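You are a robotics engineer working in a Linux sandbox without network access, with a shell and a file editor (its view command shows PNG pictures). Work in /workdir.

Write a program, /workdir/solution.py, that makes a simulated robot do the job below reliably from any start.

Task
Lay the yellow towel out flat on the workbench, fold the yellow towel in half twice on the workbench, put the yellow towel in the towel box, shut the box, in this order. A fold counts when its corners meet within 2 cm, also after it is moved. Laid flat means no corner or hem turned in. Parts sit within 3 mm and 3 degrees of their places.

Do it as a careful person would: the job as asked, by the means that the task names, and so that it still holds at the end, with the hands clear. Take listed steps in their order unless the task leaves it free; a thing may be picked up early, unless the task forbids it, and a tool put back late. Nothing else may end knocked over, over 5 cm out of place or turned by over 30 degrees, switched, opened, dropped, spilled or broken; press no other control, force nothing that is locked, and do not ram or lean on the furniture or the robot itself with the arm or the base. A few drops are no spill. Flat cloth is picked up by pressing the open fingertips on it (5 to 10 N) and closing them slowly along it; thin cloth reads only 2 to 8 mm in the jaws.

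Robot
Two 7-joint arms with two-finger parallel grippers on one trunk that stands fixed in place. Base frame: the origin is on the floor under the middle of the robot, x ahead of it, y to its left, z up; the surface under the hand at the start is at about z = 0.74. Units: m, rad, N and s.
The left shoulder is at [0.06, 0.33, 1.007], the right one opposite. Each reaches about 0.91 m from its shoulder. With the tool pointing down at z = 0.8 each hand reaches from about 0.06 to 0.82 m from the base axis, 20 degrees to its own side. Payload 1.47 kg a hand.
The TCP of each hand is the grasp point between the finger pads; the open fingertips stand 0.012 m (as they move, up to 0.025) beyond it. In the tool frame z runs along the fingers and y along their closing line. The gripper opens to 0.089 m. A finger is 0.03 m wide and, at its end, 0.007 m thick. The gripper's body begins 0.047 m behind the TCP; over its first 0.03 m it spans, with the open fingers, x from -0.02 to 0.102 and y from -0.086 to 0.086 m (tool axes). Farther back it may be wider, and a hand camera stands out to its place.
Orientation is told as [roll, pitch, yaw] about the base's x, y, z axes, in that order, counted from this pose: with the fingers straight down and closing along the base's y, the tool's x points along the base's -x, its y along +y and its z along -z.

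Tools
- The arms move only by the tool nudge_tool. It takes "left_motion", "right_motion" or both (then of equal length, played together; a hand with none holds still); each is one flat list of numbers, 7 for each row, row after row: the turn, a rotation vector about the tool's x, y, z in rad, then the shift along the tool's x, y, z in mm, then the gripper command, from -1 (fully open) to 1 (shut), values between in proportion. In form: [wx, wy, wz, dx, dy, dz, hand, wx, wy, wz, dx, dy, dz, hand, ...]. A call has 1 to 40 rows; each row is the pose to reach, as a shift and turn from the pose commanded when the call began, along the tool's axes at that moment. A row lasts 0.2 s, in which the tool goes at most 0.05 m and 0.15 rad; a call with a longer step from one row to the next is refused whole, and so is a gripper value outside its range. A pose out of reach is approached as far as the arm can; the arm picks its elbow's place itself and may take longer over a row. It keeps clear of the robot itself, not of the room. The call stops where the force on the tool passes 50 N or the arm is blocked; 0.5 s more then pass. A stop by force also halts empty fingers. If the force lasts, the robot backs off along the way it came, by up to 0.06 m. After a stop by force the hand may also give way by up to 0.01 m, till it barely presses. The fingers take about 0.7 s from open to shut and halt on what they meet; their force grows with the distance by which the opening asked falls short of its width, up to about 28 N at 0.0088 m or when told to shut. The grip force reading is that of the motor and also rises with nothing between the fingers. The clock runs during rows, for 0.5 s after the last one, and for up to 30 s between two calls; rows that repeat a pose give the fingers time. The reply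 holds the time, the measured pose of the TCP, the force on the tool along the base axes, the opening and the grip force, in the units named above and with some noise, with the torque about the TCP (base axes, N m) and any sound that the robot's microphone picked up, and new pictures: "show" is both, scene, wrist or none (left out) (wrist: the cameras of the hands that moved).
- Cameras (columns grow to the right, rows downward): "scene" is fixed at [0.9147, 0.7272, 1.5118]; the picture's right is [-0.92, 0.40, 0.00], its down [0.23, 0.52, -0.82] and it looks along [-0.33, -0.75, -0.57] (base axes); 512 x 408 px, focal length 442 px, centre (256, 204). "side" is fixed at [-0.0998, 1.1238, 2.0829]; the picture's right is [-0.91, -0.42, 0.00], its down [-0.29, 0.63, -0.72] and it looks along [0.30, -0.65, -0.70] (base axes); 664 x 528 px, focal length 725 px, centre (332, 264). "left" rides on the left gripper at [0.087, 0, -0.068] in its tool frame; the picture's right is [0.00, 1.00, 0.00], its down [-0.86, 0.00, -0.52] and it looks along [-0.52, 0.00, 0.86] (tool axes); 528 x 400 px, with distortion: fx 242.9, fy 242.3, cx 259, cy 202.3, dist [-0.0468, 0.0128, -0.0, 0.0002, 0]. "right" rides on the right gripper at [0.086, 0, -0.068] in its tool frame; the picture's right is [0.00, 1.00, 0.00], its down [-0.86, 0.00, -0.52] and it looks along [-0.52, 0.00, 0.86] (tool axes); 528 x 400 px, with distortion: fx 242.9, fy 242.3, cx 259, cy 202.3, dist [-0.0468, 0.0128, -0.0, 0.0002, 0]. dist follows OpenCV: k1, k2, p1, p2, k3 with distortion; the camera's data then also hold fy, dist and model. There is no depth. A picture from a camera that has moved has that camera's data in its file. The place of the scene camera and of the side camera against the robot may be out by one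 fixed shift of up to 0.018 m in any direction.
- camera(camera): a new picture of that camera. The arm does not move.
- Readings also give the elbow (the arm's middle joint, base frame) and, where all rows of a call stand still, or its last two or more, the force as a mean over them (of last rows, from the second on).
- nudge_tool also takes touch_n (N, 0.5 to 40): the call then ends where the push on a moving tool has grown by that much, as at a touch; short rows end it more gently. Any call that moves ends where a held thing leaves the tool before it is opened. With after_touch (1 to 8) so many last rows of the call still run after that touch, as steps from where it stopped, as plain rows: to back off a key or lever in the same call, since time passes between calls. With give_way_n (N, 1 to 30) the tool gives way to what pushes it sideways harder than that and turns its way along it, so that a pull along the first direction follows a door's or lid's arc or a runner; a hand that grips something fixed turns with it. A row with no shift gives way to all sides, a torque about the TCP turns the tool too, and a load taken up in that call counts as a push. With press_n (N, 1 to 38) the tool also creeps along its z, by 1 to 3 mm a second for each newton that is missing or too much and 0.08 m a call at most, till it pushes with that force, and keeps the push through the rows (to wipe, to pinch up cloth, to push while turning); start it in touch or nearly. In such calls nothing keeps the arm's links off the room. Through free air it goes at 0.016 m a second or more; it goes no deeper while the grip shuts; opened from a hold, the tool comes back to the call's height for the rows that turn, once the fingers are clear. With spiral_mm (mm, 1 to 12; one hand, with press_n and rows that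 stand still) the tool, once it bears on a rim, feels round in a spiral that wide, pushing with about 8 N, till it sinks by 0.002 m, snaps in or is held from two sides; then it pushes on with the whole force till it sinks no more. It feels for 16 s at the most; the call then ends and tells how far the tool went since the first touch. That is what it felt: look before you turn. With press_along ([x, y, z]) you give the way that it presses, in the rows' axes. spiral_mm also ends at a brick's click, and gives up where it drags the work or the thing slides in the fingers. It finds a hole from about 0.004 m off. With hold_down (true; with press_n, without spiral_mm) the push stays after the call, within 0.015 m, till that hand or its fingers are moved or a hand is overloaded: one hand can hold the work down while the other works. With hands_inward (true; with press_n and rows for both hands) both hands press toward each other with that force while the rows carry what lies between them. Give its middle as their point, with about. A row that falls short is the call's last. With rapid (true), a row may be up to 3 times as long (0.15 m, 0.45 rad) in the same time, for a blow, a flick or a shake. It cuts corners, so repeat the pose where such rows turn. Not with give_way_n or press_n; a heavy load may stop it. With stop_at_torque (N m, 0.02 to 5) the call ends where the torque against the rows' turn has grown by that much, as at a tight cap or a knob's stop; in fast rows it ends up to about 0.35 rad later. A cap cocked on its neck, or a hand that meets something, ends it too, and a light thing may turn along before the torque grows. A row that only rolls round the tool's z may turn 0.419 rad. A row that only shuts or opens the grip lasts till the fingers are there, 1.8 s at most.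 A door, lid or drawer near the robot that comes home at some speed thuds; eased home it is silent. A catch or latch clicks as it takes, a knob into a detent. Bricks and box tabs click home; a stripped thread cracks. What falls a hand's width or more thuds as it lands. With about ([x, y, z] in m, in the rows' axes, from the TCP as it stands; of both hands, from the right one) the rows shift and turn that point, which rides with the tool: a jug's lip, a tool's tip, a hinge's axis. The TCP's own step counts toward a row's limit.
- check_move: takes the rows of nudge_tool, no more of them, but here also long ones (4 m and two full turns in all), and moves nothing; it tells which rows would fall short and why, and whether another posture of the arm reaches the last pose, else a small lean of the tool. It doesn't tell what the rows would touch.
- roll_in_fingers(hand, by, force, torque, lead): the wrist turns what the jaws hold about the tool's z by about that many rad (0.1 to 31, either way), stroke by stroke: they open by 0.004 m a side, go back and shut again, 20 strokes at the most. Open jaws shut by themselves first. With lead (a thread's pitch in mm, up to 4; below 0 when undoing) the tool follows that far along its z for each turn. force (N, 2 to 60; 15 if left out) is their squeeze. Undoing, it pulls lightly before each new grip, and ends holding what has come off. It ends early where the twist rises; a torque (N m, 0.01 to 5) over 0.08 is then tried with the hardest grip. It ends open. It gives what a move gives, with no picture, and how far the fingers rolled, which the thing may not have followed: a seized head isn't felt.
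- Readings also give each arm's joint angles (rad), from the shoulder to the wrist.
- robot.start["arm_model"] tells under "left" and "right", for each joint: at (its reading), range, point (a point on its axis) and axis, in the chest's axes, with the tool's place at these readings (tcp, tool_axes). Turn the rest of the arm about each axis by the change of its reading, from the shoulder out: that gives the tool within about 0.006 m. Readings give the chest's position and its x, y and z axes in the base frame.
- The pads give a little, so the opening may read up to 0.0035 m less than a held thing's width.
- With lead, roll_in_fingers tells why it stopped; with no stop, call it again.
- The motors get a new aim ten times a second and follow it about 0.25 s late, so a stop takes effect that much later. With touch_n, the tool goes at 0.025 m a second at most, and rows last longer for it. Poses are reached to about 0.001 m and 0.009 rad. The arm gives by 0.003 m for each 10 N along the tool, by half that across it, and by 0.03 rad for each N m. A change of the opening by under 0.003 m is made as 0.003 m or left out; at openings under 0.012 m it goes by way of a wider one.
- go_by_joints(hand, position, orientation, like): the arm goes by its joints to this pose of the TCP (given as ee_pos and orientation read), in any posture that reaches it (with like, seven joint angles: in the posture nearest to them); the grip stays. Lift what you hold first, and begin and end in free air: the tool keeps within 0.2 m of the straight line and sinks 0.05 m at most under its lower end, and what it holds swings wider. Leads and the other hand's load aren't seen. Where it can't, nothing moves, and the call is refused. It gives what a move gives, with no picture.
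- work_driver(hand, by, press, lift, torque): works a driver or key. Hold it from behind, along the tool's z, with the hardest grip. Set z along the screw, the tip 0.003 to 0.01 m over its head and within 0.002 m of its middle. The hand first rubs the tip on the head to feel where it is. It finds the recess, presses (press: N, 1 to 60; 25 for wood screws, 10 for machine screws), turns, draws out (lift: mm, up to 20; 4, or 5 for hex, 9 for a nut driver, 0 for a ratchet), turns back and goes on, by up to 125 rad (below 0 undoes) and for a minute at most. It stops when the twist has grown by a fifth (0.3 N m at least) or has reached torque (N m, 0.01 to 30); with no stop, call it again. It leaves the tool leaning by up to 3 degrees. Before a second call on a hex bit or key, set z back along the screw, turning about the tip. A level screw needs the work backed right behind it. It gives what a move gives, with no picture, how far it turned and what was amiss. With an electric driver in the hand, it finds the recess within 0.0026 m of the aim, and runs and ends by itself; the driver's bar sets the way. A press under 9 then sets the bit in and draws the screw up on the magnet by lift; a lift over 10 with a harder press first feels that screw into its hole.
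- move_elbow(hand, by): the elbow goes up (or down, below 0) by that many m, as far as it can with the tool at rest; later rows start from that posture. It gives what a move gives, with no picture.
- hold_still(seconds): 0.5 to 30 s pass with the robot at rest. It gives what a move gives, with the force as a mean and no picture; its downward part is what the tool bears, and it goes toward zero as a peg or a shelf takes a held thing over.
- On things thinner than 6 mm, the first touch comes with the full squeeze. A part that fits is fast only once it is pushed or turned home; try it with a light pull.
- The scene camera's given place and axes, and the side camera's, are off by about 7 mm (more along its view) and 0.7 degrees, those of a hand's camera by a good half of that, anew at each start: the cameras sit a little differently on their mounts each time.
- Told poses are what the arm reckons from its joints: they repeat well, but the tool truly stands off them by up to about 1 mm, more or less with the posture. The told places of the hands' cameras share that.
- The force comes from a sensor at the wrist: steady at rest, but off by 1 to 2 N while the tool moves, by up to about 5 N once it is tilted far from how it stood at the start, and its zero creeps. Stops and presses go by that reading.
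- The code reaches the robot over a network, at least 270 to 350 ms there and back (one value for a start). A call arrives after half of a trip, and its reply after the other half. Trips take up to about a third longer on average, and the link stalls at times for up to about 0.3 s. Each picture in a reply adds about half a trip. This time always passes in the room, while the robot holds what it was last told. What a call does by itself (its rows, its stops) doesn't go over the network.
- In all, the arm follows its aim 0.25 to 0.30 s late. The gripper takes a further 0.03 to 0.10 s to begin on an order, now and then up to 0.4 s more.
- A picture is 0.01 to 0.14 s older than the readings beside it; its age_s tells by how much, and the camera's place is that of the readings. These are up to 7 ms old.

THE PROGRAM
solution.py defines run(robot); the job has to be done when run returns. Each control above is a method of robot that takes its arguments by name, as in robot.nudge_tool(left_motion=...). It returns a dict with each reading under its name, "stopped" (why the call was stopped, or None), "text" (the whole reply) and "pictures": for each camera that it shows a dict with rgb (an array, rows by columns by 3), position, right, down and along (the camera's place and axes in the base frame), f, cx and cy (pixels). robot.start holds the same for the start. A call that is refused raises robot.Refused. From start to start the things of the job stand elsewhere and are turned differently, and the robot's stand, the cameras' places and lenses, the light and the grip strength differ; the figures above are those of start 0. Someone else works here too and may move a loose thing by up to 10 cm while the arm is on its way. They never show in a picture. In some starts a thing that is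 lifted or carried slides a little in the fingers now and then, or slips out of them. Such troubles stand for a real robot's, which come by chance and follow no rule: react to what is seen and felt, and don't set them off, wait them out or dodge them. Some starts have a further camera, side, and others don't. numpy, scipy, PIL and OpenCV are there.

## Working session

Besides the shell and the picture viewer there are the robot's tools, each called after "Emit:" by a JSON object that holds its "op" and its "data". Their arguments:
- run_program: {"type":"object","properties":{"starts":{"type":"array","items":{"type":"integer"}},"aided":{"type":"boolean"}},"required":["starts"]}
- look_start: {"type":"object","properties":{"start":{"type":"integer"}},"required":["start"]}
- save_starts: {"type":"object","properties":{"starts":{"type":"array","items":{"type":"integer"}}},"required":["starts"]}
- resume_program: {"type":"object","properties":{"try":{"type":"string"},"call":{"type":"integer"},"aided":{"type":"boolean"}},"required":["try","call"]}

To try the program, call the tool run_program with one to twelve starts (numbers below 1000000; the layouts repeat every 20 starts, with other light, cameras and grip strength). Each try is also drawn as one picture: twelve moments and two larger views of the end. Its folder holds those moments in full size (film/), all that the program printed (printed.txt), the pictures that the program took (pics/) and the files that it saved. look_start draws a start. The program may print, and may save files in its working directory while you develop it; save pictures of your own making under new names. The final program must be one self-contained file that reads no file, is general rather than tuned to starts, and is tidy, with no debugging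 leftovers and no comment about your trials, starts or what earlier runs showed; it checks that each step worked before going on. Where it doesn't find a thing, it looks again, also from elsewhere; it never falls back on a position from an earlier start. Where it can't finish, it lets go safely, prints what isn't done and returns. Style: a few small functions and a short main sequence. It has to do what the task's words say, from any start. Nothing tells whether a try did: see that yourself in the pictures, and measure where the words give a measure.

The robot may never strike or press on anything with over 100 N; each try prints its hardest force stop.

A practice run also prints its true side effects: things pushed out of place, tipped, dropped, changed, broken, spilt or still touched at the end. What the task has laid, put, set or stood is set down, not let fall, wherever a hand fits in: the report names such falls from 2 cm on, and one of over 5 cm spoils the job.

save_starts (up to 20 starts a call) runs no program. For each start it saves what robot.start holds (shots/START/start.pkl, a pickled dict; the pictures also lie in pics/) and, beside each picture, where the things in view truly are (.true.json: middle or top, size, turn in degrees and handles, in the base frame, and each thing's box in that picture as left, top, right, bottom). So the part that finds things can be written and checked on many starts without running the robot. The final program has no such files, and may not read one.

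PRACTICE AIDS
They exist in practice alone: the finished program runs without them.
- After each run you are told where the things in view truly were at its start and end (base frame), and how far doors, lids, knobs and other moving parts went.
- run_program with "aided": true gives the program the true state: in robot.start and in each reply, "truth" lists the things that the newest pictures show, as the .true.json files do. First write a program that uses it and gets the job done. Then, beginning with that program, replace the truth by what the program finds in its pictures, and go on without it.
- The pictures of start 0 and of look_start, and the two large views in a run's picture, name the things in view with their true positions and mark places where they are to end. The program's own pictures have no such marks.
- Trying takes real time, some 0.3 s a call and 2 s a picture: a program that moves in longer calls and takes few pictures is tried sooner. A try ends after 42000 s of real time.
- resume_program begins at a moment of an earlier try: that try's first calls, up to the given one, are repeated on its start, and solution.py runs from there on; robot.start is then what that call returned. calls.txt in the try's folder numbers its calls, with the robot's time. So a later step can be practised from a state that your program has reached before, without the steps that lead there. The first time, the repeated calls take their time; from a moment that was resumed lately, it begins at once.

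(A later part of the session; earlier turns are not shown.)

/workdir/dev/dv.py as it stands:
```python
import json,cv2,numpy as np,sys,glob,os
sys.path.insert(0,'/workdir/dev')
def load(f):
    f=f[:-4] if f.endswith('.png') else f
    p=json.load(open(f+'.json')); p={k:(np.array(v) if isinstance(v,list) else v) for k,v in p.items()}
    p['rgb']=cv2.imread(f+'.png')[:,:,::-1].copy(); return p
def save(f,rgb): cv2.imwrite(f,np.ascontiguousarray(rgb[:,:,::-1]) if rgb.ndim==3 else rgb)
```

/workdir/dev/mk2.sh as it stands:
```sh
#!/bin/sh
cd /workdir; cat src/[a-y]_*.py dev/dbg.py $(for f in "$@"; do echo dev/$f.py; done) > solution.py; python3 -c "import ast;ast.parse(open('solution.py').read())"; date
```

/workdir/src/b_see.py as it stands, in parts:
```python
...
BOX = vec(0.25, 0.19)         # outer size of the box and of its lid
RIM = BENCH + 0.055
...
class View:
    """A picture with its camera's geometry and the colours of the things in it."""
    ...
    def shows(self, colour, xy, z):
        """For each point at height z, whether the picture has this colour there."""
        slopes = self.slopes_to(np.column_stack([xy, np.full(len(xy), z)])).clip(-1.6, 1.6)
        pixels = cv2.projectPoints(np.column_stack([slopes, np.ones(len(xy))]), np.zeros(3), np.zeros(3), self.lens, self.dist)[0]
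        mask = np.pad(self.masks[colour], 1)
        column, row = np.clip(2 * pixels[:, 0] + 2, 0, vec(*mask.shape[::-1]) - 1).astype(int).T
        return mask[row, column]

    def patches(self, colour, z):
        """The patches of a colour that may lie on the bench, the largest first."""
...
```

View /workdir/v/m.png

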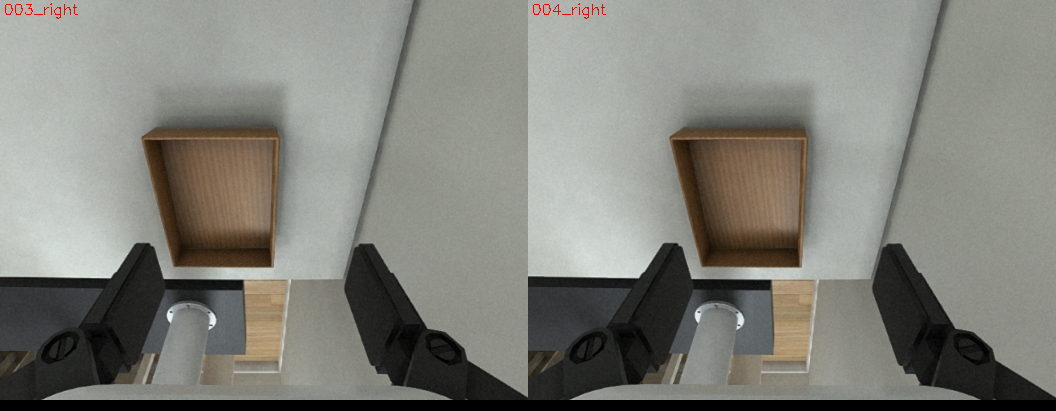

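```bash
cd /workdir && cat > dev/t7.py <<'E'
import sys; sys.path.insert(0,'/workdir/dev')
from dv import *
exec(''.join(open(f).read() for f in sorted(glob.glob('src/[a-y]_*.py'))))
np.set_printoptions(precision=3,suppress=True,linewidth=200)
ims=[]
for f in sys.argv[1:]:
    pic=load(f); v=View(pic)
    for p in v.patches('wood',RIM):
        inner = p.middle + 0.004 * np.mgrid[-10:11, -10:11].reshape(2, -1).T
        print(f,p.middle,p.area/BOX.prod(),p.size,p.clear.mean(),np.mean(~v.shows("wood", inner, RIM) & ~v.shows("towel", inner, RIM)))
    im=np.zeros(v.masks['wood'].shape+(3,),np.uint8)+60
    for k,c in (('pale',(200,200,200)),('dark',(0,0,0)),('tray',(0,80,255)),('wood',(160,80,30)),('towel',(255,255,0))): im[v.masks[k]]=c
    ims.append(np.hstack([pic['rgb'],im[::2,::2]]))
save('v/m.png',np.vstack(ims))
E
python3 dev/t7.py runs/013_start11/pics/003_right.png runs/013_start11/pics/000_left.png
```

```text
runs/013_start11/pics/003_right.png [ 0.427 -0.434] 1.0099807730884212 [0.259 0.188] 1.0 0.04308390022675737
runs/013_start11/pics/000_left.png [0.331 0.222] 0.793035680837416 [0.224 0.171] 0.9525065963060686 0.09297052154195011
runs/013_start11/pics/000_left.png [0.32  0.594] 0.6487395974733193 [0.326 0.175] 0.46487985212569316 0.02947845804988662
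runs/013_start11/pics/000_left.png [0.739 0.751] 0.33436497286854056 [0.169 0.164] 1.0 0.0
runs/013_start11/pics/000_left.png [0.487 0.613] 0.04345272551481603 [0.265 0.017] 0.9837925445705025 0.42630385487528344
runs/013_start11/pics/000_left.png [0.79  0.672] 0.01771867962948417 [0.078 0.022] 0.5376344086021505 0.37188208616780044
runs/013_start11/pics/000_left.png [0.644 0.784] 0.00664551561277748 [0.042 0.018] 1.0 0.02040816326530612
```

View /workdir/v/m.png

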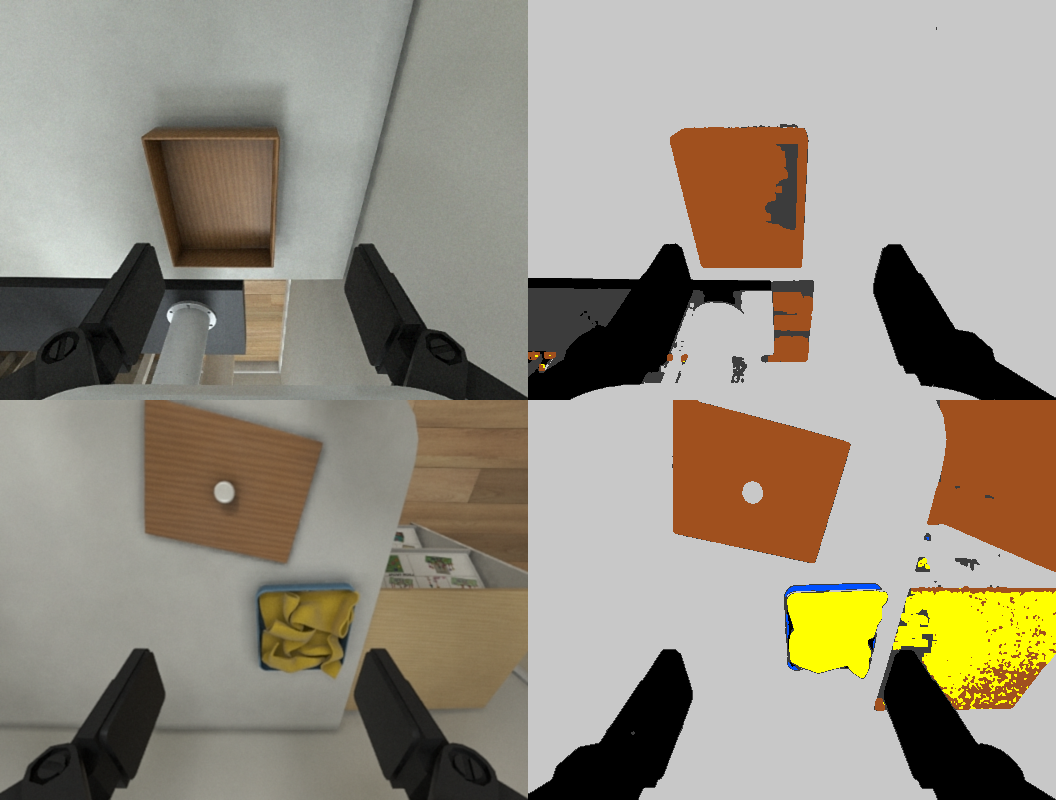

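```bash
cd /workdir && python3 dev/t5.py 3 runs/013_start2/pics/{037,048,059,069,080,089,103,111,125}_right.png
```

```text
(no output)
```

View /workdir/v/m.png

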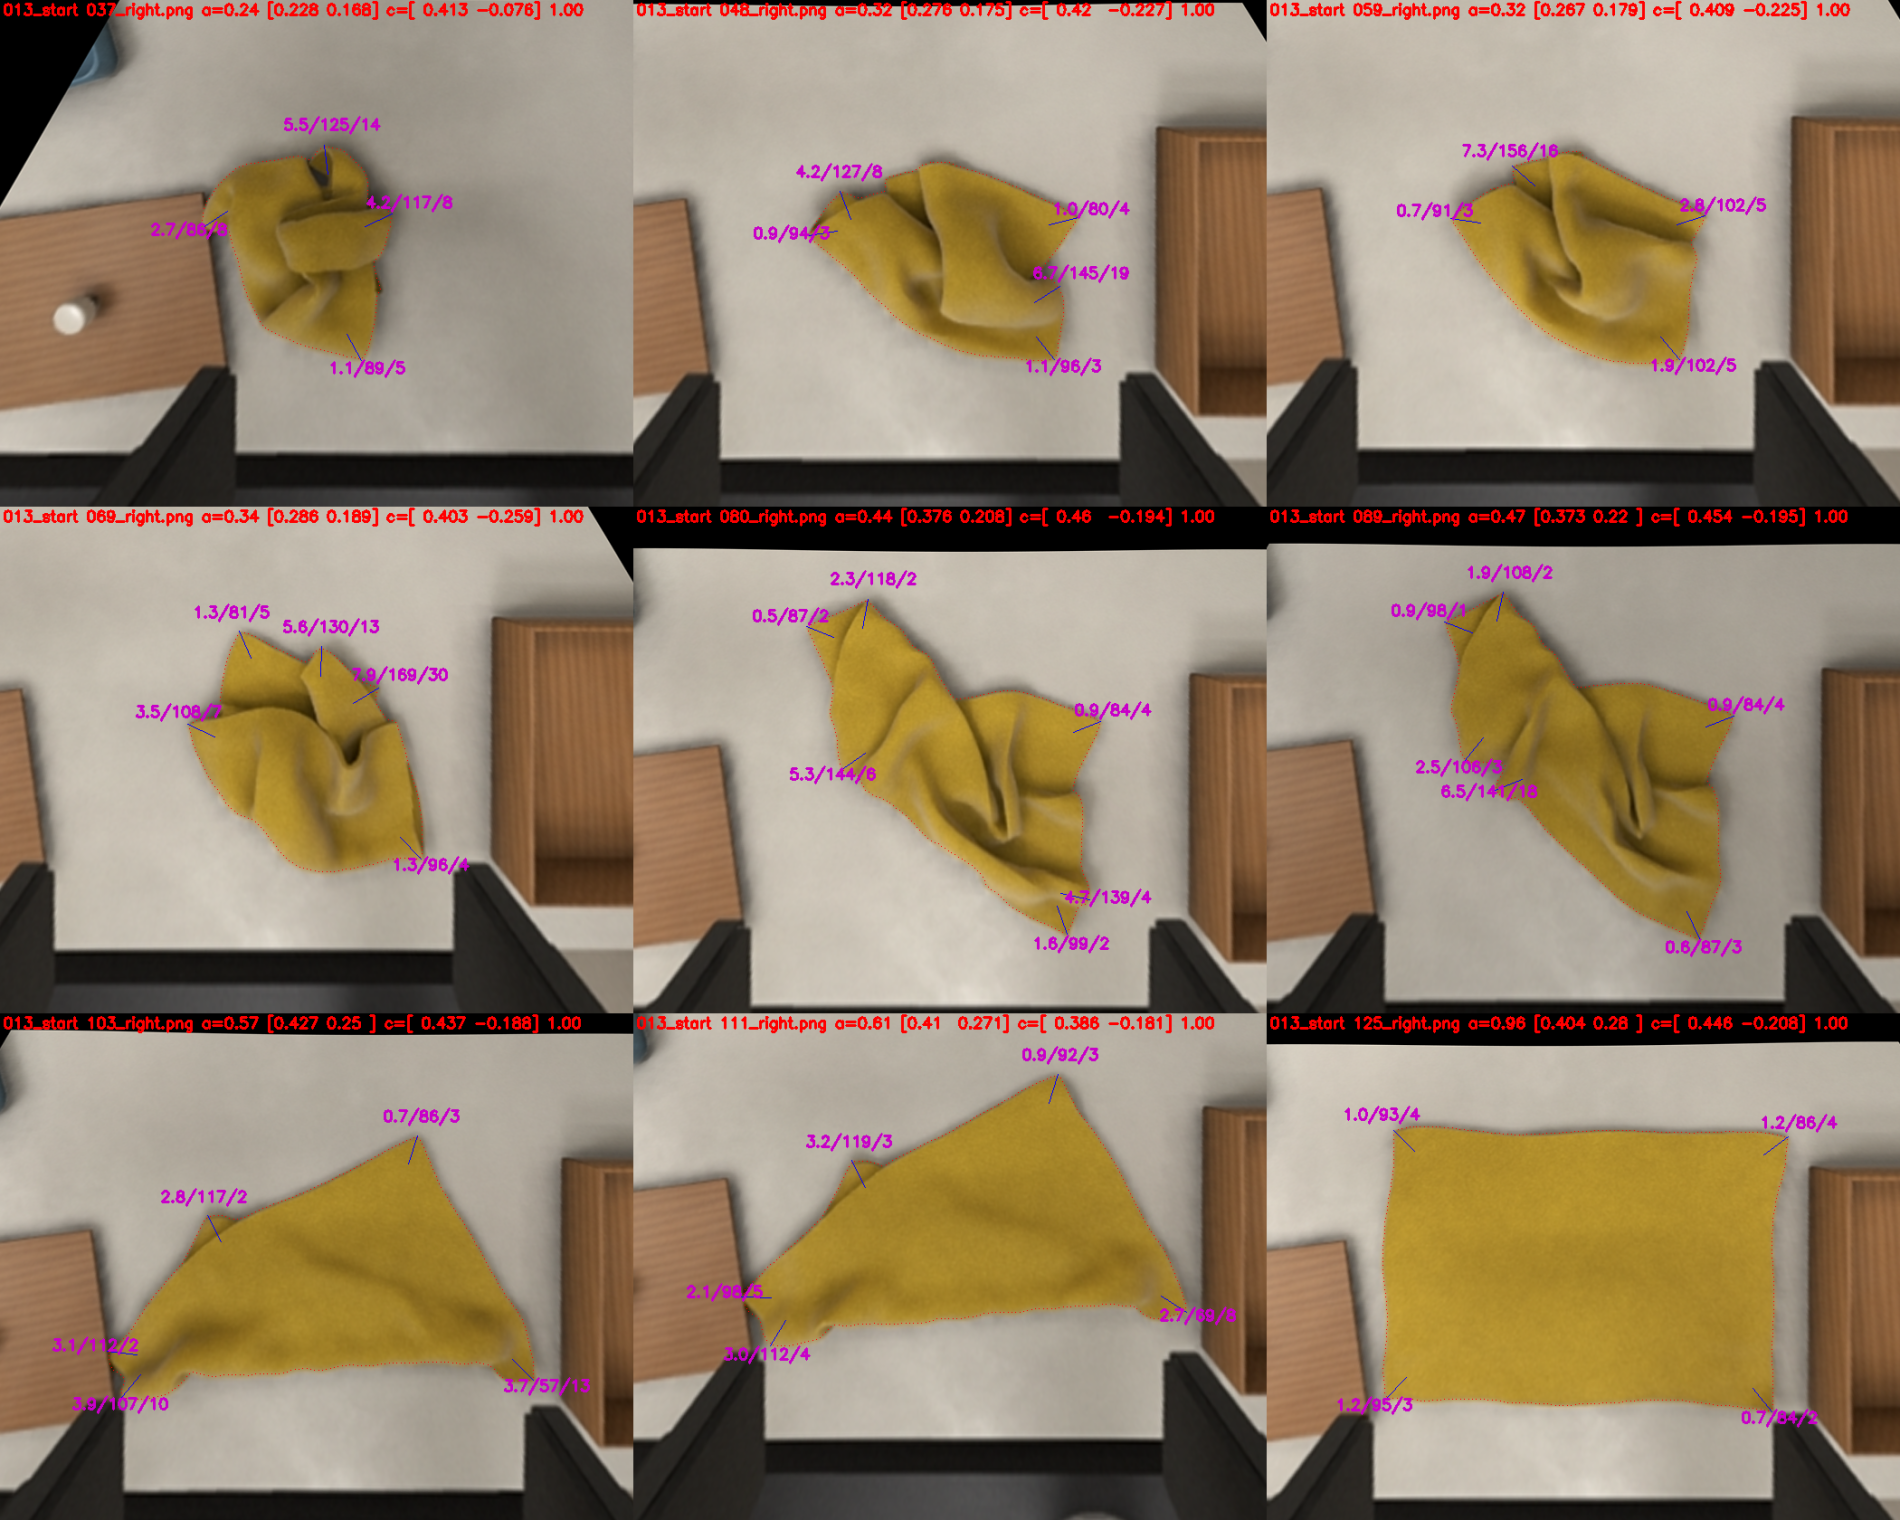

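```bash
cd /workdir
python3 - <<'E'
import json,glob,numpy as np
for d in sorted(glob.glob('/workdir/shots/*'),key=lambda s:int(s.split('/')[-1])):
    th={t['name']:t for f in glob.glob(d+'/pics/*.true.json') for t in json.load(open(f))['things']}
    b=th['towel box']; l=th['towel box lid']; t=th['drip tray']
    bc=b.get('centre',b.get('top'))
    if d.endswith('/0'): print(l,t)
    a=np.radians(l['yaw']); hl=0.125*abs(np.cos(a))+0.095*abs(np.sin(a))
    a=np.radians(t['yaw']); ht=0.1*(abs(np.cos(a))+abs(np.sin(a)))
    print(d.split('/')[-1],'box',bc[:2],'lid',l['centre'][:2],l['yaw'],'tray',t['centre'][:2],t['yaw'],'strip lid %.3f tray %.3f'%(l['centre'][1]-hl-bc[1]-.095,t['centre'][1]-ht-bc[1]-.095),'lid reach %.3f'%np.hypot(l['centre'][0]-.06,l['centre'][1]+.33), 'lid-box y %.3f'%(l['centre'][1]-bc[1]))
E
```

```text
{'name': 'towel box lid', 'centre': [0.425, 0.177, 0.757], 'size': [0.19, 0.25, 0.034], 'yaw': -1.0, 'tilt': 0, 'foot_top_z': [0.74, 0.774], 'box': [221, 21, 424, 167]} {'name': 'drip tray', 'centre': [0.74, 0.192, 0.754], 'size': [0.19, 0.21, 0.028], 'yaw': -89.0, 'tilt': 0, 'foot_top_z': [0.74, 0.768], 'box': [257, 219, 359, 302]}
0 box [0.467, -0.585] lid [0.425, 0.177] -1.0 tray [0.74, 0.192] -89.0 strip lid 0.540 tray 0.580 lid reach 0.625 lid-box y 0.762
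1 box [0.417, -0.535] lid [0.366, 0.204] 8.0 tray [0.69, 0.238] -90.0 strip lid 0.507 tray 0.578 lid reach 0.615 lid-box y 0.739
2 box [0.417, -0.535] lid [0.359, 0.148] -172.0 tray [0.662, 0.242] -73.0 strip lid 0.451 tray 0.557 lid reach 0.564 lid-box y 0.683
3 box [0.467, -0.535] lid [0.397, 0.168] 10.0 tray [0.667, 0.239] -78.0 strip lid 0.468 tray 0.560 lid reach 0.601 lid-box y 0.703
4 box [0.467, -0.585] lid [0.42, 0.114] 9.0 tray [0.702, 0.125] -63.0 strip lid 0.466 tray 0.481 lid reach 0.572 lid-box y 0.699
5 box [0.467, -0.435] lid [0.413, 0.275] 170.0 tray [0.727, 0.273] -74.0 strip lid 0.475 tray 0.489 lid reach 0.700 lid-box y 0.710
6 box [0.467, -0.485] lid [0.395, 0.24] -172.0 tray [0.732, 0.268] -115.0 strip lid 0.493 tray 0.525 lid reach 0.661 lid-box y 0.725
7 box [0.467, -0.485] lid [0.405, 0.227] -8.0 tray [0.706, 0.29] -71.0 strip lid 0.480 tray 0.553 lid reach 0.655 lid-box y 0.712
8 box [0.417, -0.535] lid [0.379, 0.177] -2.0 tray [0.658, 0.23] -87.0 strip lid 0.489 tray 0.565 lid reach 0.599 lid-box y 0.712
9 box [0.417, -0.535] lid [0.344, 0.198] 0.0 tray [0.571, 0.183] -86.0 strip lid 0.513 tray 0.516 lid reach 0.600 lid-box y 0.733
10 box [0.517, -0.535] lid [0.436, 0.186] -2.0 tray [0.703, 0.161] -123.0 strip lid 0.498 tray 0.463 lid reach 0.638 lid-box y 0.721
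11 box [0.417, -0.435] lid [0.339, 0.215] 167.0 tray [0.607, 0.358] -88.0 strip lid 0.412 tray 0.595 lid reach 0.612 lid-box y 0.650
12 box [0.517, -0.485] lid [0.471, 0.198] -7.0 tray [0.74, 0.245] -59.0 strip lid 0.452 tray 0.498 lid reach 0.669 lid-box y 0.683Traceback (most recent call last):
  File "<stdin>", line 4, in <module>
KeyError: 'drip tray'
```

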